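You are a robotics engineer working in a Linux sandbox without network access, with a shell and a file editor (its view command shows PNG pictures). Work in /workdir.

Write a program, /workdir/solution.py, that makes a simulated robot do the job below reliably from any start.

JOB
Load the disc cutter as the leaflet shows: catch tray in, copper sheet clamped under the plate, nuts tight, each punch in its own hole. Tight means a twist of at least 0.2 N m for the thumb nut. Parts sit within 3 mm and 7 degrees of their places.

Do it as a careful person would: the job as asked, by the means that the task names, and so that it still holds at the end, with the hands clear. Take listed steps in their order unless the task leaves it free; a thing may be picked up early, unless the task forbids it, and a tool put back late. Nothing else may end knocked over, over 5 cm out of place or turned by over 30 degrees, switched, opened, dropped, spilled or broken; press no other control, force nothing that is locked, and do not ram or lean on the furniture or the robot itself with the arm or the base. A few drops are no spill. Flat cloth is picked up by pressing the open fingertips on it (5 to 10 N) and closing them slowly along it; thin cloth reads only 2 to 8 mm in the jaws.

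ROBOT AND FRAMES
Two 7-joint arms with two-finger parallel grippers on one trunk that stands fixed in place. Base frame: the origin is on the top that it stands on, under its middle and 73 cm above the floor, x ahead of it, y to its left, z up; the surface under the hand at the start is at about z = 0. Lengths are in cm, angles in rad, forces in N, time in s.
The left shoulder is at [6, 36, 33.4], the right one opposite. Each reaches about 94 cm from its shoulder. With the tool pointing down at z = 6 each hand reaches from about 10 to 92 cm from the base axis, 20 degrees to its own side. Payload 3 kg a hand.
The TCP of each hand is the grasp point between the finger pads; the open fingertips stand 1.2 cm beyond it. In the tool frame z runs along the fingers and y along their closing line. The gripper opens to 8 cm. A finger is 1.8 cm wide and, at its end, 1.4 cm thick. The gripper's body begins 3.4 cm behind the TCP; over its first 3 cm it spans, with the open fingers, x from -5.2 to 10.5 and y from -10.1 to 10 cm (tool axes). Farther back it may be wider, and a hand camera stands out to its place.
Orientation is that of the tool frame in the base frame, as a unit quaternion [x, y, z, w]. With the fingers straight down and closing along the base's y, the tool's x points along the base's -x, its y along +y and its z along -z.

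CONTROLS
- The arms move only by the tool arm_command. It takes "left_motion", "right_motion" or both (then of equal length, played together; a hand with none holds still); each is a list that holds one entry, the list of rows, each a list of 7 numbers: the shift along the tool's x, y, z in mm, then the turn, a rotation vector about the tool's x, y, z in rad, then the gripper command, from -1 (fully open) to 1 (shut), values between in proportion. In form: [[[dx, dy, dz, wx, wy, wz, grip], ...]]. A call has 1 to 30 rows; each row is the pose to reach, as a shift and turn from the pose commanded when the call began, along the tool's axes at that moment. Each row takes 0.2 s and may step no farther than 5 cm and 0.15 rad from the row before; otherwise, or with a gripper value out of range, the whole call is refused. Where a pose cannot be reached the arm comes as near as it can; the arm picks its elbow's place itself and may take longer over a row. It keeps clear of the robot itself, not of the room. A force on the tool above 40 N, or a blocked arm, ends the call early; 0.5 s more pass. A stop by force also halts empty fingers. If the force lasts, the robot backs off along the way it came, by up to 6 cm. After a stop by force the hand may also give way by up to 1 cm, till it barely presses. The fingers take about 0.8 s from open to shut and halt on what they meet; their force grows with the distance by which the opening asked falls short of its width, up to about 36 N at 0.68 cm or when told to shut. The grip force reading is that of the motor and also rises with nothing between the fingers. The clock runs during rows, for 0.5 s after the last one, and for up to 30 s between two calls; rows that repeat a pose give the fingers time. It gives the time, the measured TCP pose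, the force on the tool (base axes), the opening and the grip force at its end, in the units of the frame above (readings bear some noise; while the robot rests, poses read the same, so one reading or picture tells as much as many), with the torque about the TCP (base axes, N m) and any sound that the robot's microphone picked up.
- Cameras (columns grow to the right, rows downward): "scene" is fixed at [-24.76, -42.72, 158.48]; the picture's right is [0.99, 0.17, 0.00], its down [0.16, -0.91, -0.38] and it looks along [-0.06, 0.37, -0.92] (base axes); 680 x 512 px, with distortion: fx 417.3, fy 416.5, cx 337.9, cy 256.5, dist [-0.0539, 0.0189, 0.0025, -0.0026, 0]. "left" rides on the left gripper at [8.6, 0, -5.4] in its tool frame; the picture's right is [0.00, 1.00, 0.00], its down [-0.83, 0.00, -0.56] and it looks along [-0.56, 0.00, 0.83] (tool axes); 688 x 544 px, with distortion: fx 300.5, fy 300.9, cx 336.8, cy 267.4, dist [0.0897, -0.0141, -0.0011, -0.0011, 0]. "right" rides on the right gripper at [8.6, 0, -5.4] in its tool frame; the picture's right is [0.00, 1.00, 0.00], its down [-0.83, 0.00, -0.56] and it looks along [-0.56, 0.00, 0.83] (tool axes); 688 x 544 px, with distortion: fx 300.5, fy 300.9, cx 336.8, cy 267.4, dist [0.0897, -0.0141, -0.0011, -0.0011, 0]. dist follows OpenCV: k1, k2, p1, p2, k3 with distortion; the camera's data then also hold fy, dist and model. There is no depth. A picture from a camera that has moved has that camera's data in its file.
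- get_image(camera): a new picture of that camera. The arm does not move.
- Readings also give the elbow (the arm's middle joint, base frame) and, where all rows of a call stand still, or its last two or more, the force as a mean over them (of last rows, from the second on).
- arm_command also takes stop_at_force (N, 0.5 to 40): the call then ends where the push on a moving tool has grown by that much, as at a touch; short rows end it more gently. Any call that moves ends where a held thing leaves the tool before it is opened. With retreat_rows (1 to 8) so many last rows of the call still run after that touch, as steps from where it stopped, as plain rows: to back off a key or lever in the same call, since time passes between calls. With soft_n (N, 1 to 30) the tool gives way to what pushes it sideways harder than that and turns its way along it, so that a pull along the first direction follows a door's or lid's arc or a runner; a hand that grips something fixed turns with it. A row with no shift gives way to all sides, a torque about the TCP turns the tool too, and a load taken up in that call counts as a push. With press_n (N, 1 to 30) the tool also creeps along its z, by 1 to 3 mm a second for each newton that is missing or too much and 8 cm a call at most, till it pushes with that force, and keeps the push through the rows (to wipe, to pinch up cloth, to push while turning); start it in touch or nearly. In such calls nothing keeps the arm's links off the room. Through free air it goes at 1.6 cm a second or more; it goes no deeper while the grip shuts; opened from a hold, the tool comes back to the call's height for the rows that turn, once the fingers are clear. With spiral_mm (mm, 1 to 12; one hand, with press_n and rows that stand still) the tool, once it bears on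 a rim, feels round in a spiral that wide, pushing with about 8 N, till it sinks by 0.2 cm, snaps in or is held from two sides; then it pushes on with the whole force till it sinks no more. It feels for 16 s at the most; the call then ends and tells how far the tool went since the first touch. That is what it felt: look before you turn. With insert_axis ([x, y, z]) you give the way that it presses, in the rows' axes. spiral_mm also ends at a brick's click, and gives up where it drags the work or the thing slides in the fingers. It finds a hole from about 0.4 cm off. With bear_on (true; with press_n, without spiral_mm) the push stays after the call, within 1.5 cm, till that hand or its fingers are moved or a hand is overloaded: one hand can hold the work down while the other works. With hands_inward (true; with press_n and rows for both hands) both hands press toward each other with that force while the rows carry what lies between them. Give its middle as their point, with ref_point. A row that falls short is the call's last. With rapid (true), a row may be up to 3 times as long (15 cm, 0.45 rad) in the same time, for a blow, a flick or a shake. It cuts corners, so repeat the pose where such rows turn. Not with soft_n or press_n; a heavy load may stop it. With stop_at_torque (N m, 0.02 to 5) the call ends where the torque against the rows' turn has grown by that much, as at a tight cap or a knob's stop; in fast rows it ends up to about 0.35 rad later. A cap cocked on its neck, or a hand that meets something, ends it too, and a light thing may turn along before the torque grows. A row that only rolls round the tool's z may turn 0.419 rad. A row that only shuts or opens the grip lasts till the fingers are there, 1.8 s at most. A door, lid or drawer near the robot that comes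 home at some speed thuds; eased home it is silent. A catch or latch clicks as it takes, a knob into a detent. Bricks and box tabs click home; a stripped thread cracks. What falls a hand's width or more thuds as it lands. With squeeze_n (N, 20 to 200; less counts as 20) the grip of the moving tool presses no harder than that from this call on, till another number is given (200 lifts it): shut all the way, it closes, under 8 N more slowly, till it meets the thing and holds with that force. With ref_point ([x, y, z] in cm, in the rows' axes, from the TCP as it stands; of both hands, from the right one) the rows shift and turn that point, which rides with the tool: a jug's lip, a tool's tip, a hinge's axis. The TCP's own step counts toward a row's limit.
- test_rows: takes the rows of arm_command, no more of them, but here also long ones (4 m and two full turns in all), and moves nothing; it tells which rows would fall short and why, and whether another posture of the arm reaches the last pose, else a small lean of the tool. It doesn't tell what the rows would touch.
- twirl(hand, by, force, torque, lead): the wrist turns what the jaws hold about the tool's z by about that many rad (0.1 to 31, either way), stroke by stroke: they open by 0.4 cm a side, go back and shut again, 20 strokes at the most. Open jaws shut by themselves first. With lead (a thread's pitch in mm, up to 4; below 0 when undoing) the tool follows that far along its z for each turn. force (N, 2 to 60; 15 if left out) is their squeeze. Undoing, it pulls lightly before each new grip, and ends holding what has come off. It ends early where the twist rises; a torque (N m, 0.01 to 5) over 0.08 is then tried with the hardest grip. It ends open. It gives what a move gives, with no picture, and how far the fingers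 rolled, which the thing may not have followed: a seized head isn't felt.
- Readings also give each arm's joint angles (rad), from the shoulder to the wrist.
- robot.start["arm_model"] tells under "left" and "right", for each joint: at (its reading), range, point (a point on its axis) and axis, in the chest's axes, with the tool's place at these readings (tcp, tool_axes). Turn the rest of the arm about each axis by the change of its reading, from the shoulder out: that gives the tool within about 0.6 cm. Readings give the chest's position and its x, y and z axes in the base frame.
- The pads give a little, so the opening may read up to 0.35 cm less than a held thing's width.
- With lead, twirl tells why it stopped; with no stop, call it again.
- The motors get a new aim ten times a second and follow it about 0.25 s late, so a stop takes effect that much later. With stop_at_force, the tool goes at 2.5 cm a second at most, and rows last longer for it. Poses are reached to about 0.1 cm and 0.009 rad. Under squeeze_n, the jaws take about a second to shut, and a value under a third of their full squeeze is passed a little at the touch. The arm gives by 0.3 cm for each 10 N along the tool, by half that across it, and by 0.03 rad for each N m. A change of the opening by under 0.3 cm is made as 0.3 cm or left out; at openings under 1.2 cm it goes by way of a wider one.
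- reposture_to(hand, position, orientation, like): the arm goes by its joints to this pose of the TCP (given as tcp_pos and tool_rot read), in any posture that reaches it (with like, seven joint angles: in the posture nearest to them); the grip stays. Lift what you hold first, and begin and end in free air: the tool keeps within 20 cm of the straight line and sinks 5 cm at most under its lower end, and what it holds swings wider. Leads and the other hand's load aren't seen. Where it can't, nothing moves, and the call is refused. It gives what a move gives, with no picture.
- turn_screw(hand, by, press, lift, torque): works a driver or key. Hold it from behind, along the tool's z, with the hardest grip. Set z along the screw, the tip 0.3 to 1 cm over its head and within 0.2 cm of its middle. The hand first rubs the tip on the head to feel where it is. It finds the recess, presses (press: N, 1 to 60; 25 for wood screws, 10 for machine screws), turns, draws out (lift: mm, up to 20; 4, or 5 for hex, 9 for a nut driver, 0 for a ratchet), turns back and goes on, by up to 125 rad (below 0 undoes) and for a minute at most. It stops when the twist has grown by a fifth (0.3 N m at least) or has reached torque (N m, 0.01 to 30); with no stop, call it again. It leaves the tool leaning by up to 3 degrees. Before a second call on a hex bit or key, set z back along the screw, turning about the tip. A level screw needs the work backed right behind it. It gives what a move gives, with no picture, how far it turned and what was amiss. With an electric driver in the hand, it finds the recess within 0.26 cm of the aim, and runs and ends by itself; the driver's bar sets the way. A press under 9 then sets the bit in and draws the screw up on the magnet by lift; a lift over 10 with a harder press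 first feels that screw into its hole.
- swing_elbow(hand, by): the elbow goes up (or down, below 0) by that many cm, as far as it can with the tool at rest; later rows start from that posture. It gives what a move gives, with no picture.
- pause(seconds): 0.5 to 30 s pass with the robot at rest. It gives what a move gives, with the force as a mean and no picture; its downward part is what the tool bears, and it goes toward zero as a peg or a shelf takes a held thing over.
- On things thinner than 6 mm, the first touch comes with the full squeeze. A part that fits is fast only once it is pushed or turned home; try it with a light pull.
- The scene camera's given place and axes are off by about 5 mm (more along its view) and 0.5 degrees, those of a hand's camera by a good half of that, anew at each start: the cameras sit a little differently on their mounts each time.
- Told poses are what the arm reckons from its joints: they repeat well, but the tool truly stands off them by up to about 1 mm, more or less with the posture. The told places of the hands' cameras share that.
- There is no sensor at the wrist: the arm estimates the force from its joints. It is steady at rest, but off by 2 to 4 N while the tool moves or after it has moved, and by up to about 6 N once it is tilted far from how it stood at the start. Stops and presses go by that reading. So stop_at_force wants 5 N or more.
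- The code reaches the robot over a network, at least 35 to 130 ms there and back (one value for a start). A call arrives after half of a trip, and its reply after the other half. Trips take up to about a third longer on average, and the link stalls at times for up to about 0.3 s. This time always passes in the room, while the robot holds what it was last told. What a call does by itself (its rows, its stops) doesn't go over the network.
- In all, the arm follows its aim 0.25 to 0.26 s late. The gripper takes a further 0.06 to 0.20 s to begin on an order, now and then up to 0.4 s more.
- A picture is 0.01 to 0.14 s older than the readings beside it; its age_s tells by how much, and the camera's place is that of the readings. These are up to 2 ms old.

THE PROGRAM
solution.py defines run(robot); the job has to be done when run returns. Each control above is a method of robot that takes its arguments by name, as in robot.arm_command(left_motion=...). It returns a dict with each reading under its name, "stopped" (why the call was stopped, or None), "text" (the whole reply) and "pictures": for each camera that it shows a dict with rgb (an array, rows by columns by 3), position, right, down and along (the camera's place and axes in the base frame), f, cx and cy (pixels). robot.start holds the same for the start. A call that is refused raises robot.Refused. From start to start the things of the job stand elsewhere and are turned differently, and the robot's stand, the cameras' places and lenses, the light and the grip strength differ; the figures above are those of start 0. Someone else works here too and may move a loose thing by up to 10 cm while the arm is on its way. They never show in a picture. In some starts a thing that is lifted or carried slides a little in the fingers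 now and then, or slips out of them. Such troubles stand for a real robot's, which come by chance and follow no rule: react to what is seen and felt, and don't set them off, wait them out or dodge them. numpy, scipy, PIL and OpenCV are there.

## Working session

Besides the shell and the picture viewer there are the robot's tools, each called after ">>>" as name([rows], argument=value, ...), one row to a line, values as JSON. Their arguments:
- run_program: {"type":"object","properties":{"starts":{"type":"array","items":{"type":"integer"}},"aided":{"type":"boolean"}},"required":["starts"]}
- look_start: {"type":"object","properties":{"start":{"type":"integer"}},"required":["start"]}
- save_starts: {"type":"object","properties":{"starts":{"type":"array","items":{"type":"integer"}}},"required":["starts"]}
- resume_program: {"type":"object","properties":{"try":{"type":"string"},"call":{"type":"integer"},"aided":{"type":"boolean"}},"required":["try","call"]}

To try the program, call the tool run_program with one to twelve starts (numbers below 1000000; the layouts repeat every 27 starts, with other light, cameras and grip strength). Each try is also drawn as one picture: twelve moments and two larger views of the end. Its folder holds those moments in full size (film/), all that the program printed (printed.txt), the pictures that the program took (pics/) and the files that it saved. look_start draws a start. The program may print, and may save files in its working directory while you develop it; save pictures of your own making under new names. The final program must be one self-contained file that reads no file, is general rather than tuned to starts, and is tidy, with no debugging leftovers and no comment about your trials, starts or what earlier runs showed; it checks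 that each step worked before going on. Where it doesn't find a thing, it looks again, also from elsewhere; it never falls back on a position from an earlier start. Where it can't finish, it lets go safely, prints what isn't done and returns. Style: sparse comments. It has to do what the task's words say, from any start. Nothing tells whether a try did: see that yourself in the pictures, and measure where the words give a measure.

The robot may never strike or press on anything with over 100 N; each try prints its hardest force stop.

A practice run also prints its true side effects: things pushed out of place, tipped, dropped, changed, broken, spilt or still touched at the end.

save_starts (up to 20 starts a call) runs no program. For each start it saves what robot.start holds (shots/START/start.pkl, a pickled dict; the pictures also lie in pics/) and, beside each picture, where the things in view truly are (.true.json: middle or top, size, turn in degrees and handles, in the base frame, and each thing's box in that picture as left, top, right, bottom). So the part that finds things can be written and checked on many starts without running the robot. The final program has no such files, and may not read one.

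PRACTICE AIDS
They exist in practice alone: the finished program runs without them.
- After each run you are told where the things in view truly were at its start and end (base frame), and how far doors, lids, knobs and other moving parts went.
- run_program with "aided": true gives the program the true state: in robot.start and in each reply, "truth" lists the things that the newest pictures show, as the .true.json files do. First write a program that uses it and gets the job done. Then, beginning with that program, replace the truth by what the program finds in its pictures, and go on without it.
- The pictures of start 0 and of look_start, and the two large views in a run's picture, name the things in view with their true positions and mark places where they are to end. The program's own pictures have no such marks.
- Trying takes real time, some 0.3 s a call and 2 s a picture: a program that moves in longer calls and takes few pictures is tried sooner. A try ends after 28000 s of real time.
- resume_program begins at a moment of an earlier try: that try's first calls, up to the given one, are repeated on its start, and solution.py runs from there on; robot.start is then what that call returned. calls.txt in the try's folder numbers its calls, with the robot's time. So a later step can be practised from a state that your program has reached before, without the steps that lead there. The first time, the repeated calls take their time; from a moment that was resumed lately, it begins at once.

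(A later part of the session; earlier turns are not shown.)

```bash
cd /workdir && ls && cat build.sh && wc -l src/* && cat src/a_head.py src/b_arm.py
```

```text
build.sh
c3.pkl
dev.py
e1.py
e2.py
e3.py
e4.py
e5.py
g1.py
g2.py
g3.py
g4.py
g5.py
k1.py
k2.py
lib.py
pics
runs
s1.py
shots
show.py
solution.py
src
start0
summ.py
summ2.py
v.png
xlib.py
#!/bin/bash
cat "$@" > /workdir/solution.py
  131 src/a_head.py
   89 src/b_arm.py
   71 src/c_view.py
   93 src/f_drive.py
  131 src/g_plan.py
  515 total
"""Loads a disc cutter: catch tray, copper sheet, guide plate, two thumb nuts and six punches.

Lengths are in cm. Every part is found with the hand cameras, and each grasp is chosen with a
model of the arms and of what stands on the bench.
"""
import math

import cv2
import numpy as np
from scipy import ndimage
from scipy.optimize import least_squares
from scipy.spatial.transform import Rotation

HANDS = ('left', 'right')
X, Y, Z = np.eye(3)

# The cutter's frame: origin on the bench under the base, x toward the back stop, y toward the small holes.
BOARD_TOP, SLOT_FLOOR, DIE_TOP, STUD_TOP = 0.9, 1.2, 5.1, 8.0
SHEET_TOP, PLATE_TOP = 5.2, 6.4
STUD_Y = 8.6
HOLE_Y = {1.0: 5.9, 1.2: 4.1, 1.4: 2.1, 1.6: -0.1, 1.9: -2.55, 2.2: -5.3}
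PUNCH_LENGTH, NUT_RADIUS, NUT_HEIGHT = 5.2, 1.3, 1.5
TAB_X = -4.75
FINGERTIP = 1.2


class Trouble(Exception):
    """A step did not come off; the caller may look again and retry."""


# ---------------------------------------------------------------- geometry

def turn(axis, degrees):
    return Rotation.from_rotvec(np.asarray(axis, float) * math.radians(degrees)).as_matrix()


def unit(v):
    return np.asarray(v, float) / max(np.linalg.norm(v), 1e-9)


def pose(position=(0, 0, 0), axes=None):
    T = np.eye(4)
    T[:3, 3] = position
    if axes is not None:
        T[:3, :3] = axes
    return T


def apply(T, points):
    return np.asarray(points, float) @ T[:3, :3].T + T[:3, 3]


def inverse(T):
    return pose(-T[:3, :3].T @ T[:3, 3], T[:3, :3].T)


def moved(T, shift):
    return pose(T[:3, 3] + shift, T[:3, :3])


def rotvec(R):
    return Rotation.from_matrix(R).as_rotvec()


def heading(T):
    return math.degrees(math.atan2(T[1, 0], T[0, 0]))


def tilt_of(T):
    return math.degrees(math.acos(np.clip(T[2, 2], -1, 1)))


def upright(T):
    return pose(T[:3, 3], turn(Z, heading(T)))


def axes_about(z):
    """Axes whose z is the given direction, reached from the vertical by the shortest turn."""
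    z = unit(z)
    hinge = np.cross(Z, z)
    return turn(unit(hinge) if hinge.any() else X, math.degrees(math.acos(np.clip(z[2], -1, 1))))


def tool_axes(yaw, lean=0.0):
    """Fingers down with the camera facing along yaw; a positive lean lifts the camera's side."""
    return turn(Z, yaw) @ turn(Y, lean) @ np.diag([-1.0, 1.0, -1.0])


def box_surface(low, high, step):
    ticks = [np.linspace(a, b, max(2, math.ceil((b - a) / step) + 1)) for a, b in zip(low, high)]
    grid = np.stack(np.meshgrid(*ticks, indexing='ij'), -1).reshape(-1, 3)
    return grid[(np.isclose(grid, low) | np.isclose(grid, high)).any(1)]


class Solid:
    """A box, or a cylinder along z, given by its bounds in a frame."""

    def __init__(self, T, low, high, round_=False):
        low, high = np.array(low, float), np.array(high, float)
        self.T, self.half, self.round = T @ pose((low + high) / 2), (high - low) / 2, round_

    def distance(self, points):
        local = np.abs((points - self.T[:3, 3]) @ self.T[:3, :3])
        if self.round:
            d = np.stack([np.hypot(local[..., 0], local[..., 1]) - self.half[0], local[..., 2] - self.half[2]], -1)
        else:
            d = local - self.half
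        return np.linalg.norm(np.maximum(d, 0), axis=-1) + np.minimum(d.max(-1), 0)

    def surface(self, step=0.7):
        points = box_surface(-self.half, self.half, step)
        if self.round:
            radius = np.maximum(np.hypot(points[:, 0], points[:, 1]), self.half[0])
            points[:, :2] *= (self.half[0] / radius)[:, None]
        return apply(self.T, points)


def rod(T, radius, z0, z1):
    return Solid(T, (-radius, -radius, z0), (radius, radius, z1), True)


def gap(points, solids, radii=0.0):
    """Least distance from each set of points (..., n, 3), taken as spheres, to the solids."""
    least = np.full(points.shape[:-2], 20.0)
    flat = points.reshape(-1, 3)
    middle, spread = (flat.min(0) + flat.max(0)) / 2, np.linalg.norm(np.ptp(flat, axis=0)) / 2
    for solid in solids:
        if solid.distance(middle) - spread - np.max(radii) < 6:
            least = np.minimum(least, (solid.distance(points) - radii).min(-1))
    return least


# ---------------------------------------------------------------- the arms

HAND_BODY = np.concatenate([box_surface(*bounds) for bounds in (
    ((-2.1, -10.2, -5.0), (2.1, 10.2, -3.4), 0.9),
    ((-3.2, -10.4, -12.5), (3.2, 10.4, -6.0), 1.7),
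    ((-5.3, -1.9, -8.5), (-2.0, 1.9, -4.2), 1.1),
    ((6.9, -2.0, -9.5), (11.3, 2.0, -4.2), 1.1),
    ((3.2, -1.2, -12.0), (9.0, 1.2, -8.0), 2.0))])
FINGER = np.concatenate([box_surface(*bounds) for bounds in (
    ((-0.9, 0.0, -0.7), (0.9, 1.45, FINGERTIP), 0.5),
    ((-1.0, 0.3, -2.0), (1.0, 2.1, -0.7), 0.7),
    ((-1.1, 0.3, -3.4), (1.1, 2.7, -2.0), 0.8))])


def finger_points(width):
    one = FINGER + Y * width / 2
    return np.concatenate([one, one * [1, -1, 1]])


def hand_points(width):
    return np.concatenate([HAND_BODY, finger_points(width)])


class Chain:
    """Kinematics of one arm, for many postures at once."""

    RADII = np.array([6.5, 6.3, 6.3, 6.0, 5.5, 5.0, 5.0, 5.3, 5.3, 5.0, 4.8])

    def __init__(self, model, chest):
        self.at = np.array(model['at'])
        self.low, self.high = np.array(model['range']).T
        self.point = apply(chest, model['point'])
        self.axis = np.array([chest[:3, :3] @ unit(a) for a in model['axis']])
        self.tool = chest @ pose(model['tcp'], Rotation.from_matrix(np.array(model['tool_axes']).T).as_matrix())
        self.shoulder = self.point[0]

    def forward(self, q):
        """Tool poses, and a point on and the direction of each joint's axis."""
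        T = np.tile(np.eye(4), (len(q), 1, 1))
        points, axes = [], []
        for i, (point, axis) in enumerate(zip(self.point, self.axis)):
            points.append(T[:, :3, :3] @ point + T[:, :3, 3])
            axes.append(T[:, :3, :3] @ axis)
            step = np.tile(np.eye(4), (len(q), 1, 1))
            step[:, :3, :3] = Rotation.from_rotvec(np.outer(q[:, i] - self.at[i], axis)).as_matrix()
            step[:, :3, 3] = point - step[:, :3, :3] @ point
            T = T @ step
        return T @ self.tool, np.stack(points, 1), np.stack(axes, 1)

    def solve(self, goals, q, hold_elbow=False, rounds=14):
        """Postures for the goals from first guesses q, and the room left to the joints' ends (< 0: no way)."""
        q = np.array(q, float)
        middle = (self.low[6] + self.high[6]) / 2
        for _ in range(rounds):
            T, points, axes = self.forward(q)
            error = np.c_[(goals[:, :3, 3] - T[:, :3, 3]) / 30, rotvec(goals[:, :3, :3] @ T[:, :3, :3].swapaxes(1, 2))]
            J = np.concatenate([np.cross(axes, T[:, None, :3, 3] - points) / 30, axes], 2)
            if hold_elbow:
                J[:, 2] = 0
            step = (J @ np.linalg.solve(J.swapaxes(1, 2) @ J + 1e-3 * np.eye(6), error[..., None]))[..., 0]
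            q += step / np.maximum(np.abs(step).max(1, keepdims=True) / 0.5, 1)
            if hold_elbow:
                q[:, 6] = (q[:, 6] - middle + np.pi) % (2 * np.pi) - np.pi + middle
        room = np.minimum(q - self.low, self.high - q) * [1, 1, 1, 2, 1, 1, 1]
        return q, np.where(np.linalg.norm(error, axis=1) < 0.003, room.min(1), -1)

    def guess(self, goals, twist):
        """Elbow-up postures facing the goals, with the upper arm's joint set to twist."""
        reach = goals[:, :3, 3] - 20 * goals[:, :3, 2] - self.shoulder
        facing = np.arctan2(reach[:, 1], reach[:, 0]) * np.sign(self.axis[0, 2])
        q = np.tile([0, 0.05, 0, 2.4, 0, 0.7, 0], (len(goals), 1))
        q[:, 2] = twist
        q[:, 0] = facing - q[:, 2]
        T, _, axes = self.forward(q)
        a, b = T[:, :3, 1], goals[:, :3, 1]
        q[:, 6] = np.arctan2((np.cross(a, b) * axes[:, 6]).sum(1), (a * b).sum(1))
        return q

    def spheres(self, q):
        """Tool poses, and the centres of spheres that cover the links from the upper arm to the flange."""
        _, p, a = found = self.forward(q)
        back = -found[0][:, :3, 2]
        fore = p[:, 4] - p[:, 3]
        return found[0], np.stack([
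            (p[:, 1] + 2 * p[:, 2]) / 3, p[:, 3] + 6.5 * a[:, 3], p[:, 3] - 6.5 * a[:, 3], p[:, 3] + 0.35 * fore,
            p[:, 3] + 0.65 * fore, p[:, 4] + 7 * a[:, 5], p[:, 4] - 7 * a[:, 5], p[:, 4], p[:, 6] + 14 * back,
            p[:, 6] + 7 * back, p[:, 6] + 2 * back], 1)
```

```bash
cd /workdir && cat src/c_view.py src/f_drive.py src/g_plan.py
```

```text
# ---------------------------------------------------------------- pictures

class View:
    """One picture of a hand camera. The mount's correction is shared by all views of that hand."""

    def __init__(self, picture, mount, tool, width):
        self.rgb = np.asarray(picture['rgb'], np.uint8)
        axes = np.array([picture['right'], picture['down'], picture['along']], float).T
        self.told = pose(picture['position'], Rotation.from_matrix(axes).as_matrix())
        self.mount, self.tool, self.width = mount, tool, width
        self.focal = np.array([picture['f'], picture.get('fy', picture['f'])], float)
        self.centre = np.array([picture['cx'], picture['cy']], float)
        self.dist = np.array(picture.get('dist', np.zeros(5)), float)
        self.smooth = cv2.GaussianBlur(self.rgb.astype(np.float32), (0, 0), 0.7)
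        self.free = np.ones(self.rgb.shape[:2], np.uint8)
        self.free[:4] = self.free[:, :4] = self.free[:, -4:] = 0
        self.free[int(self.centre[1] + 0.78 * self.focal[1]):] = 0
        for side in (1, -1):
            finger = (FINGER + Y * width / 2) * [1, side, 1]
            for part in (finger[:, 2] >= -0.7, finger[:, 2] <= -0.7):
                self.hide(apply(tool, finger[part]), 10)

    def camera(self, mount=None):
        mount = self.mount if mount is None else mount
        return self.told @ pose(mount[:3], Rotation.from_rotvec(mount[3:]).as_matrix())

    @property
    def eye(self):
        return self.camera()[:3, 3]

    def project(self, points, mount=None):
        """Pixels of points; those behind or far beside the camera land outside the picture."""
        camera = self.camera(mount)
        local = (np.asarray(points, float) - camera[:3, 3]) @ camera[:3, :3]
        depth = np.maximum(local[..., 2], np.hypot(local[..., 0], local[..., 1]) / 2 + 1e-6)
        x, y = local[..., 0] / depth, local[..., 1] / depth
        k1, k2, p1, p2, k3 = self.dist
        r = x * x + y * y
        scale = 1 + r * (k1 + r * (k2 + r * k3))
        bent = np.stack([x * scale + 2 * p1 * x * y + p2 * (r + 2 * x * x),
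                         y * scale + p1 * (r + 2 * y * y) + 2 * p2 * x * y], -1)
        return bent * self.focal + self.centre

    def rays(self, pixels):
        lens = np.array([[self.focal[0], 0, self.centre[0]], [0, self.focal[1], self.centre[1]], [0, 0, 1]])
        flat = cv2.undistortPointsIter(np.asarray(pixels, float).reshape(-1, 1, 2), lens, self.dist, None, None,
                                       (cv2.TERM_CRITERIA_COUNT, 20, 0)).reshape(-1, 2)
        return np.c_[flat, np.ones(len(flat))] @ self.camera()[:3, :3].T

    def on_level(self, pixels, z):
        rays = self.rays(pixels)
        return self.eye + rays * (z - self.eye[2]) / np.minimum(rays[:, 2:], -1e-3)

    def outline(self, points):
        return cv2.convexHull(self.project(points).round().astype(np.int32))

    def hide(self, points, pad):
        hull = self.outline(points)
        cv2.fillConvexPoly(self.free, hull, 0)
        cv2.polylines(self.free, [hull], True, 0, 2 * pad)


def sample(image, pixels, mode=cv2.INTER_LINEAR):
    """Values of an image at an array of pixels; zero outside."""
    flat = np.asarray(pixels, np.float32).reshape(-1, 2)
    rows = math.ceil(max(len(flat), 1) / 1024)
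    padded = np.resize(flat, (rows, 1024, 2))
    values = cv2.remap(image, padded, None, mode).reshape((rows * 1024,) + image.shape[2:])
    return values[:len(flat)].reshape(np.shape(pixels)[:-1] + image.shape[2:])


# ---------------------------------------------------------------- driving an arm

class Link:
    """The robot and its latest readings."""

    def __init__(self, robot):
        self.robot, self.reading = robot, robot.start

    def call(self, name, **arguments):
        reply = getattr(self.robot, name)(**arguments)
        if 'time_s' in reply:
            self.reading = reply
        return reply


class Arm:
    def __init__(self, link, name):
        start = link.robot.start
        self.link, self.name = link, name
        self.chain = Chain(start['arm_model'][name], pose(start['chest position'], np.array(start['chest axes']).T))
        self.mount = np.zeros(6)
        self.opening = 8.0
        self.load = np.zeros((0, 3))

    def read(self, what):
        return np.array(self.link.reading[f'{self.name}_{what}'], float)

    @property
    def tool(self):
        return pose(self.read('tcp_pos'), Rotation.from_quat(self.read('tool_rot')).as_matrix())

    @property
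    def joints(self):
        return self.read('joint angles')

    @property
    def width(self):
        return float(self.read('width'))

    def rows(self, goals, pace):
        """Rows that lead through the goals in straight lines, pace cm to a row."""
        here, last, rows = inverse(self.tool), np.eye(4), []
        for goal in goals:
            goal = here @ goal
            shift, twist = goal[:3, 3] - last[:3, 3], rotvec(last[:3, :3].T @ goal[:3, :3])
            count = max(1, math.ceil(np.linalg.norm(shift) / pace), math.ceil(np.linalg.norm(twist) / 0.1))
            for part in np.arange(1, count + 1) / count:
                axes = last[:3, :3] @ Rotation.from_rotvec(part * twist).as_matrix()
                rows.append([*(10 * (last[:3, 3] + part * shift)).tolist(), *rotvec(axes).tolist(), 1 - self.opening / 4])
            last = goal
        return rows

    def command(self, rows, **options):
        return self.link.call('arm_command', **{self.name + '_motion': [rows]}, **options)

    def move(self, *goals, pace=2.5, rest=0, **options):
        """Straight moves; returns why they were stopped, or None."""
        rows = self.rows(goals, pace)
        while len(rows) + rest > 30:
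            pace *= 1.3
            rows = self.rows(goals, pace)
        return self.command(rows + rows[-1:] * rest, **options)['stopped']

    def wait(self, count=1, **options):
        return self.command([[0, 0, 0, 0, 0, 0, 1 - self.opening / 4]] * count, **options)['stopped']

    def jaws(self, opening, **options):
        self.opening = float(np.clip(opening, 0, 8))
        self.wait(2, **options)

    def reaches(self, *goals):
        reply = self.link.call('test_rows', **{self.name + '_motion': [self.rows(goals, 3.0)[:30]]})
        return 'fall short' not in reply['text']

    def swing(self, q):
        """Go by the joints to a posture; False where the robot refuses."""
        goal = self.chain.forward(q[None])[0][0]
        try:
            reply = self.link.call('reposture_to', hand=self.name, position=goal[:3, 3].tolist(), like=q.tolist(),
                                   orientation=Rotation.from_matrix(goal[:3, :3]).as_quat().tolist())
        except self.link.robot.Refused:
            return False
        if reply['stopped']:
            raise Trouble(f'the {self.name} arm was stopped on its way: {reply["stopped"]}')
        return True

    def look(self, settle=True):
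        if settle:
            self.wait()
        picture = self.link.call('get_image', camera=self.name)['pictures'][self.name]
        return View(picture, self.mount, self.tool, self.width)


# ---------------------------------------------------------------- planning

TWISTS = (0.3, 0.0, 0.7, 1.1, -0.4)


class Planner:
    """Finds postures and ways for one arm among given solids, with the other arm standing still."""

    def __init__(self, arm, other, room, things, supports):
        self.arm, self.chain = arm, arm.chain
        self.room, self.things, self.supports = room, things, supports
        self.trunk = [rod(pose(), 5, 0, 7.5), rod(pose((-4, 0, 0)), 3, 0, 110)]
        for foot in (arm.chain.shoulder, other.chain.shoulder):
            T = pose(foot * [1, 1, 0])
            self.trunk += [rod(T, 8, 0, 28), Solid(T, (-16, -9.5, 0), (3.5, 9.5, 5))]
        tool, centres = other.chain.spheres(other.joints[None])
        _, points, axes = other.chain.forward(other.joints[None])
        self.other = [rod(pose(c), r - 0.8, 0.8 - r, r - 0.8) for c, r in zip(centres[0], Chain.RADII)]
        self.other += [Solid(tool[0], (-5.3, -10.4, -12), (11.3, 10.4, FINGERTIP)),
                       rod(pose(points[0, 1], axes_about(axes[0, 1])), 5.5, -10.5, 10.5)]

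    def link_room(self, q):
        _, centres = self.chain.spheres(q)
        return np.minimum.reduce([gap(centres, self.room, Chain.RADII) - 2.0,
                                  gap(centres, self.things + self.supports, Chain.RADII) - 0.5,
                                  gap(centres[:, 4:], self.trunk + self.other, Chain.RADII[4:]) - 1.2,
                                  gap(centres[:, :4], self.trunk[:2] + self.other, Chain.RADII[:4]) - 2.0])

    def hand_room(self, tools, width, load=None):
        """Room around the hand and its load, beyond what must be kept; negative where they would touch."""
        def placed(points):
            return points @ tools[:, :3, :3].swapaxes(1, 2) + tools[:, None, :3, 3]

        body, fingers = placed(HAND_BODY), placed(finger_points(width))
        room = np.minimum.reduce([gap(body, self.things) - 0.45, gap(fingers, self.things) - 0.12,
                                  gap(body, self.supports) - 0.35, gap(body[:, ::2], self.room) - 0.7,
                                  gap(fingers, self.room) - 0.4, gap(body[:, ::2], self.trunk + self.other) - 2.0,
                                  gap(fingers[:, ::5], self.trunk) - 2.0])
        if load is not None and len(load):
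            room = np.minimum(room, gap(placed(load), self.things + self.room + self.trunk) - 0.1)
        floor = gap(fingers, self.supports) - 0.06
        return np.where(floor < 0, np.minimum(room, floor), room)

    def postures(self, paths):
        """For paths (n, k, 4, 4) of tool poses, the best posture at each first pose and its worth (< 0: none)."""
        count = len(paths)
        best, worth = np.zeros((count, 7)), np.full(count, -1.0)
        for twist in TWISTS:
            todo = np.flatnonzero(worth < 0.8)
            if not len(todo):
                break
            first, room = self.chain.solve(paths[todo, 0], self.chain.guess(paths[todo, 0], twist), True)
            q, value = first, np.ones(len(todo))
            for k in range(paths.shape[1]):
                if k:
                    q, room = self.chain.solve(paths[todo, k], q, rounds=5)
                value = np.minimum.reduce([value, (room - 0.07) / 0.3, self.link_room(q) / 2.5])
            better = value > worth[todo] + 0.05 * (worth[todo] > 0)
            best[todo[better]], worth[todo[better]] = first[better], value[better]
        return best, worth

    def leg_is_clear(self, a, b):
        count = max(4, math.ceil(np.abs(b - a).max() / 0.06))
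        part = np.linspace(0, 1, count + 1)[1:]
        q = a + part[:, None] * (b - a)
        tools = self.chain.forward(q)[0]
        if self.link_room(q).min() < -0.5:
            return False
        ends = self.chain.forward(np.array([a, b]))[0][:, :3, 3]
        away = np.linalg.norm(tools[:, None, :3, 3] - ends, axis=2).min(1)
        points = np.concatenate([hand_points(self.arm.width)[::2], self.arm.load])
        points = points @ tools[:, :3, :3].swapaxes(1, 2) + tools[:, None, :3, 3]
        kept = np.minimum(0.2 + 0.3 * away, 2.0)
        return bool((gap(points, self.things + self.supports + self.room) > kept).all()
                    and gap(points, self.trunk + self.other).min() > 1.2)

    def stopovers(self, q):
        """Postures above and farther out than the given one."""
        tool = self.chain.forward(q[None])[0][0]
        outward = unit((tool[:3, 3] - self.chain.shoulder) * [1, 1, 0])
        inward = unit(np.array([32, 0, 0]) - tool[:3, 3] * [1, 1, 0])
        shifts = [6 * Z, 12 * Z, 8 * Z + 7 * inward, 8 * Z + 6 * outward, 20 * Z + 8 * inward]
        found, room = self.chain.solve(np.array([moved(tool, s) for s in shifts]), np.tile(q, (len(shifts), 1)))
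        return list(found[room > 0.06])

    def ways(self, goal, refused):
        """Ways from the present posture to the goal, shortest first, as lists of postures."""
        start = self.arm.joints
        side = np.sign(self.chain.shoulder[1])
        hubs = np.array([pose((x, side * y, z), tool_axes(-side * 70)) for x, y, z in ((34, 4, 26), (40, 22, 36))])
        hubs = list(self.chain.solve(hubs, self.chain.guess(hubs, 0.3), True)[0])
        routes = [[start, *out, *hub, *back, goal]
                  for out in [[]] + [[q] for q in self.stopovers(start)]
                  for hub in [[]] + [[q] for q in hubs]
                  for back in [[]] + [[q] for q in self.stopovers(goal)]]
        routes.sort(key=lambda r: np.abs(np.diff(r, axis=0)).max(1).sum() + 0.6 * len(r))
        known = {}

        def is_open(a, b):
            if any(np.abs(a - c).max() < 0.1 and np.abs(b - d).max() < 0.1 for c, d in refused):
                return False
            if (id(a), id(b)) not in known:
                known[id(a), id(b)] = self.leg_is_clear(a, b)
            return known[id(a), id(b)]

        return (route[1:] for route in routes if all(map(is_open, route, route[1:])))

    def travel(self, goal):
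        """Take the arm to a posture; False if there is no way."""
        refused = []
        while len(refused) < 5:
            way = next(self.ways(goal, refused), None)
            if way is None:
                break
            for q in way:
                here = self.arm.joints
                if np.abs(q - here).max() > 0.01 and not self.arm.swing(q):
                    refused.append((here, q))
                    break
            else:
                return True
        return False

    def visit(self, tools):
        """Go to the first of these tool poses that can be reached with room to spare."""
        tools = np.array(tools)
        postures, worth = self.postures(tools[:, None])
        usable = (worth > 0) & (self.hand_room(tools, self.arm.width, self.arm.load) > 0.6)
        return any(self.travel(q) for q in postures[usable][:4])
```

```bash
cd /workdir && cat e5.py lib.py dev.py summ2.py
```

```text
import pickle
def run(robot):
    link = Link(robot); arms = {h: Arm(link, h) for h in HANDS}
    truth = {}
    def note(r):
        for t in r.get('truth', []): truth[(t['name'], tuple(np.round(t['centre'], 0)))] = t
    note(robot.start)
    shots = []
    def look(h, tag):
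        a = arms[h]; a.wait(); r = robot.get_image(camera=h); note(r)
        shots.append(dict(tag=tag, hand=h, picture=r['pictures'][h], tool=a.tool, width=a.width, joints=a.joints))
    room = [Solid(pose(), (-50, 54, 0), (100, 90, 150)), Solid(pose(), (42, -20, 0), (70, 40, 27))]; things = []; supports = [Solid(pose(), (-5, -60, -10), (90, 70, 0))]
    def P(h): return Planner(arms[h], arms['left' if h == 'right' else 'right'], room, things, supports)
    for a in arms.values(): a.move(moved(a.tool, Z * max(1, 37 - a.tool[2, 3])), pace=3)
    PARK = {'left': pose((46, 40, 45), tool_axes(0)), 'right': pose((38, -50, 40), tool_axes(0))}
    def visit(h, T, tag=None):
        ok = P(h).visit(T)
        if not ok: print('no way', h, tag)
        if ok and tag: look(h, tag)
        return ok
    visit('left', [PARK['left']])
    visit('right', [pose((37, -2, 32), tool_axes(0, 20))], 'survey')
    def get(n): return [t for t in truth.values() if t['name'] == n]
    C = pose(np.array(get('disc cutter base')[0]['centre']) * [1, 1, 0])
    lf = get('leaflet')[0]; L = pose(np.array(lf['centre']) * [1, 1, 0], turn(Z, lf['yaw'] + 90)) @ pose((-9.65, 0, 0))
    room[:] = [Solid(C, (-90, 52.3, 0), (100, 90, 150)), Solid(C, (40.5, -90, 0), (60, 90, 150)), Solid(L @ pose(axes=turn(Y, 26.8)), (0, -21, 0), (6, 21, 29.7))]
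    things[:] = [Solid(C, (-4, -10.4, 0), (4, 10.4, 8))]
    def close(h):
        for t in list(truth.values()):
            n = t['name']; c = np.array(t['centre'])
            if not any(k in n for k in ('punch', 'nut', 'tray', 'plate', 'sheet')): continue
            rl = np.hypot(c[0] - 6, c[1] - 36); rr = np.hypot(c[0] - 6, c[1] + 36)
            mine = 'right' if rl < 31 else 'left' if rr < 31 else 'left' if c[1] > 6 else 'right'
            if mine != h: continue
            s = 1 if h == 'right' else -1
            special = t['tilt'] > 2
            if not special and hash(n) % 2 and 'plate' not in n: continue
            yaws = [[90, 120, 45, 135], [0, 20, 180, 160, 135]] if special else [[0, 45, 90, 135]]
            for ys in yaws:
                visit(h, [pose(c, tool_axes(s * y, l)) @ pose((0, 0, -d)) for d in (8, 11) for l in (0, -20, 20) for y in ys], n)
    for h, s in (('right', -1), ('left', 1)):
        for p, y, l in (((2, 26, 30), 0, 20), ((14, 25, 30), 0, 8), ((-6, 9, 30), 180, 12)):
            visit(h, [C @ pose((p[0] + dx, s * (p[1] - dy), p[2]), tool_axes(-s * y, l)) for dx, dy in ((0, 0), (3, 3), (6, 6), (10, 6))], 'survey')
        for p, y, l in (((-3, 0, 15), 180, 0), ((0, 1, 15), 90, 0), ((3, 0, 15), 0, 0)):
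            visit(h, [C @ pose((p[0], s * p[1], p[2] + dz), tool_axes(-s * y, l)) for dz in (0, 3, 6)], 'die')
        close(h)
        visit(h, [PARK[h]])
    pickle.dump(dict(shots=shots, truth=list(truth.values())), open('data.pkl', 'wb'))
    print(len(shots), 'pictures', link.reading['time_s'])
import glob, pickle, sys, time
for f in sorted(glob.glob('/workdir/src/[a-z]_*.py')): exec(compile(open(f).read(), f, 'exec'))
def data(s):
    d = pickle.load(open(sorted(glob.glob(f'/workdir/runs/*_start{s}/data.pkl'))[-1], 'rb'))
    mounts = {h: np.zeros(6) for h in HANDS}
    vs = []
    for k in d['shots']:
        v = View(k['picture'], mounts[k['hand']], k['tool'], k['width']); v.tag, v.hand = k['tag'], k['hand']; vs.append(v)
    return vs, d['truth']
def sheet_of(ims, cols, sc=1.0, f='/workdir/v.png'):
    ims = [cv2.resize(i, None, fx=sc, fy=sc, interpolation=cv2.INTER_AREA if sc < 1 else cv2.INTER_CUBIC) for i in ims]
    ims = [np.dstack([i] * 3) if i.ndim == 2 else i for i in ims]
    while len(ims) % cols: ims.append(np.zeros_like(ims[0]))
    cv2.imwrite(f, np.vstack([np.hstack(ims[i:i + cols]) for i in range(0, len(ims), cols)])[:, :, ::-1])
def crop(v, P, size=200, sc=2, marks=None):
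    u = v.project(np.array(P, float)); M = np.array([[-sc, 0, size / 2 + sc * u[0]], [0, -sc, size / 2 + sc * u[1]]])
    im = cv2.warpAffine(v.rgb, M, (size, size), flags=cv2.INTER_CUBIC)
    if marks is not None:
        for p in v.project(marks) @ M[:, :2].T + M[:, 2]: cv2.circle(im, tuple(np.clip(p, -9, 9999).round().astype(int).tolist()), 1, (0, 255, 255), -1)
    return im
import pickle, math, cv2, numpy as np
from scipy.spatial.transform import Rotation as Rot
from scipy.optimize import least_squares
class V:
    def __init__(s, p):
        s.rgb = p['rgb']; s.pos = np.array(p['position'], float)
        A = np.array([p['right'], p['down'], p['along']], float).T
        u, _, vt = np.linalg.svd(A); s.A = u @ vt
        s.K = np.array([[p['f'], 0, p['cx']], [0, p['fy'], p['cy']], [0, 0, 1]]); s.d = np.array(p['dist'], float)
        s.c = np.zeros(6)
    def frame(s, c=None):
        c = s.c if c is None else c
        return s.pos + s.A @ c[:3], s.A @ Rot.from_rotvec(c[3:]).as_matrix()
    def proj(s, P, c=None):
        o, A = s.frame(c)
        Q = (np.asarray(P, float) - o) @ A
        x, y = Q[..., 0] / Q[..., 2], Q[..., 1] / Q[..., 2]
        r = x * x + y * y; k1, k2, p1, p2, k3 = s.d
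        g = 1 + r * (k1 + r * (k2 + r * k3))
        return np.stack([s.K[0, 0] * (x * g + 2 * p1 * x * y + p2 * (r + 2 * x * x)) + s.K[0, 2], s.K[1, 1] * (y * g + p1 * (r + 2 * y * y) + 2 * p2 * x * y) + s.K[1, 2]], -1)
    def ray(s, uv):
        o, A = s.frame()
        n = cv2.undistortPointsIter(np.asarray(uv, float).reshape(-1, 1, 2), s.K, s.d, None, None, (3, 30, 1e-9)).reshape(-1, 2)
        return o, np.c_[n, np.ones(len(n))] @ A.T
    def hit(s, uv, z):
        o, d = s.ray(uv); return o + d * ((z - o[2]) / d[:, 2:3])
    def ortho(s, x0, x1, y0, y1, z, ppc):
        xs = np.arange(x1, x0, -1 / ppc); ys = np.arange(y1, y0, -1 / ppc)
        P = np.stack([*np.meshgrid(xs, ys, indexing='ij'), np.full((len(xs), len(ys)), z)], -1)
        uv = s.proj(P).astype(np.float32)
        return cv2.remap(s.rgb, uv[..., 0], uv[..., 1], cv2.INTER_CUBIC)
def snap(run, n):
    d = pickle.load(open(f'{run}/snap_{n}.pkl', 'rb')); v = V(list(d['pictures'].values())[0]); v.state = d['state']; v.hand = d['hand']; v.truth = d.get('truth'); return v
def save(im, f='v.png'): cv2.imwrite(f, np.ascontiguousarray(im[:, :, ::-1]))
from scipy.ndimage import map_coordinates
def circ(c, r, n=24):
    a = np.linspace(0, 2 * np.pi, n, endpoint=False)
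    e = np.c_[np.cos(a), np.sin(a), 0 * a]
    return np.stack([np.array(c) + r * e, np.array(c) + r * e + .01 * np.c_[-e[:, 1], e[:, 0], 0 * a]], 1)
def line(a, b, n):
    a, b = np.array(a, float), np.array(b, float); t = (np.arange(n)[:, None] + .5) / n
    p = a + (b - a) * t; return np.stack([p, p + .01 * (b - a) / np.linalg.norm(b - a)], 1)
def edges(v, E, rng, c=None):
    uv = v.proj(E, c); p = uv[:, 0]; t = uv[:, 1] - p; t /= np.linalg.norm(t, axis=1, keepdims=True); n = np.c_[-t[:, 1], t[:, 0]]
    s = np.arange(-rng - 1, rng + 1.01, .5)
    if not hasattr(v, 'g'): v.g = cv2.GaussianBlur(v.rgb.astype(np.float32), (0, 0), .7)
    pr = 0
    for k in (-1, 0, 1):
        q = (p[:, None] + k * t[:, None] + s[None, :, None] * n[:, None]).astype(np.float32)
        pr = pr + cv2.remap(v.g, q[..., 0], q[..., 1], cv2.INTER_LINEAR) / 3
    g = np.linalg.norm(pr[:, 2:] - pr[:, :-2], axis=2); s = s[1:-1]
    i = np.argmax(g[:, 1:-1] * (1 - .3 * (s[1:-1] / rng) ** 2), 1) + 1; j = np.arange(len(i))
    a, b, cc = g[j, i - 1], g[j, i], g[j, i + 1]
    ok = (b >= a) & (b >= cc) & (b > 2.5) & (p[:, 0] > 8) & (p[:, 0] < 680) & (p[:, 1] > 8) & (p[:, 1] < 345)
    off = s[i] + .25 * (a - cc) / np.minimum(a - 2 * b + cc, -1e-6)
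    return p + n * off[:, None], n, ok
def fit(views, model, x0, prior, rngs, cams=True):
    nx = len(x0); x = np.r_[x0, views[0].c]; x00 = np.r_[x0, np.zeros(6)]; sig = np.r_[prior, [.3] * 3, [.006] * 3]
    for rng in rngs:
        obs = [edges(v, model(x[:nx]), rng, x[nx:] if cams else None) for v in views]
        def res(y):
            E = model(y[:nx])[:, 0]
            return np.concatenate([((v.proj(E[ok], y[nx:] if cams else None) - m[ok]) * n[ok]).sum(1) for v, (m, n, ok) in zip(views, obs)] + [(y - x00) / sig * .5])
        r = least_squares(res, x, loss='cauchy', f_scale=max(.4, rng / 5), x_scale=sig); x = r.x
    print('rms', np.median(abs(r.fun)).round(3), [int(o[2].sum()) for o in obs])
    if cams:
        for v in views: v.c = x[nx:]
    return x[:nx], x[nx:]
def draw(v, E, sc=2):
    im = cv2.resize(v.rgb, None, fx=sc, fy=sc, interpolation=cv2.INTER_CUBIC)
    for p in v.proj(E[:, 0] if E.ndim == 3 else E):
        if abs(p).max() < 3000: cv2.circle(im, tuple(((p + .5) * sc - .5).round().astype(int).tolist()), 1, (0, 255, 0), -1)
    return im
import json,sys,pickle,glob
import numpy as np
ab={'catch tray':'tray','copper sheet':'cu','disc cutter base':'base','fourteen millimetre punch':'p14','guide plate':'plate','leaflet':'leaf','nineteen millimetre punch':'p19','sixteen millimetre punch':'p16','ten millimetre punch':'p10','twelve millimetre punch':'p12','twenty-two millimetre punch':'p22','thumb nut':'nut'}
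for s in map(int,sys.argv[1:]):
    d=pickle.load(open(f'shots/{s}/start.pkl','rb'))
    seen={}
    for c in ('scene','left','right'):
        for t in json.load(open(f'shots/{s}/pics/000_{c}.true.json'))['things']:
            seen[(t['name'],tuple(t['centre']))]=t
    b=[t for t in seen.values() if t['name']=='disc cutter base']
    b=np.array(b[0]['centre']) if b else np.zeros(3)
    out=f'{s}: base {b[0]},{b[1]} |'
    for k,t in sorted(seen.items()):
        if t['name'] in ab and t['name'] not in('disc cutter base','leaflet'):
            c=np.array(t['centre'])-[b[0],b[1],0]
            if t['name']=='copper sheet' and abs(c[0]+4.6)<.15 and abs(c[1]-20)<.15 and t['yaw']==-90: continue
            if ab[t['name']]=='p10' and abs(c[0]-10)<.15 and abs(c[1]-20)<.15 and t['yaw']==-90: continue
            if ab[t['name']]=='p12' and abs(c[0]-10)<.15 and abs(c[1]+15.4)<.15 and t['yaw']==-90: continue
            out+=' %s(%.1f,%.1f,%.1f%s%s)'%(ab[t['name']],*c,(' y%d'%t['yaw']) if ab[t['name']] in('tray','plate','cu') or t['tilt']>45 else '',' T%d'%t['tilt'] if t['tilt'] else '')
    print(out)
```

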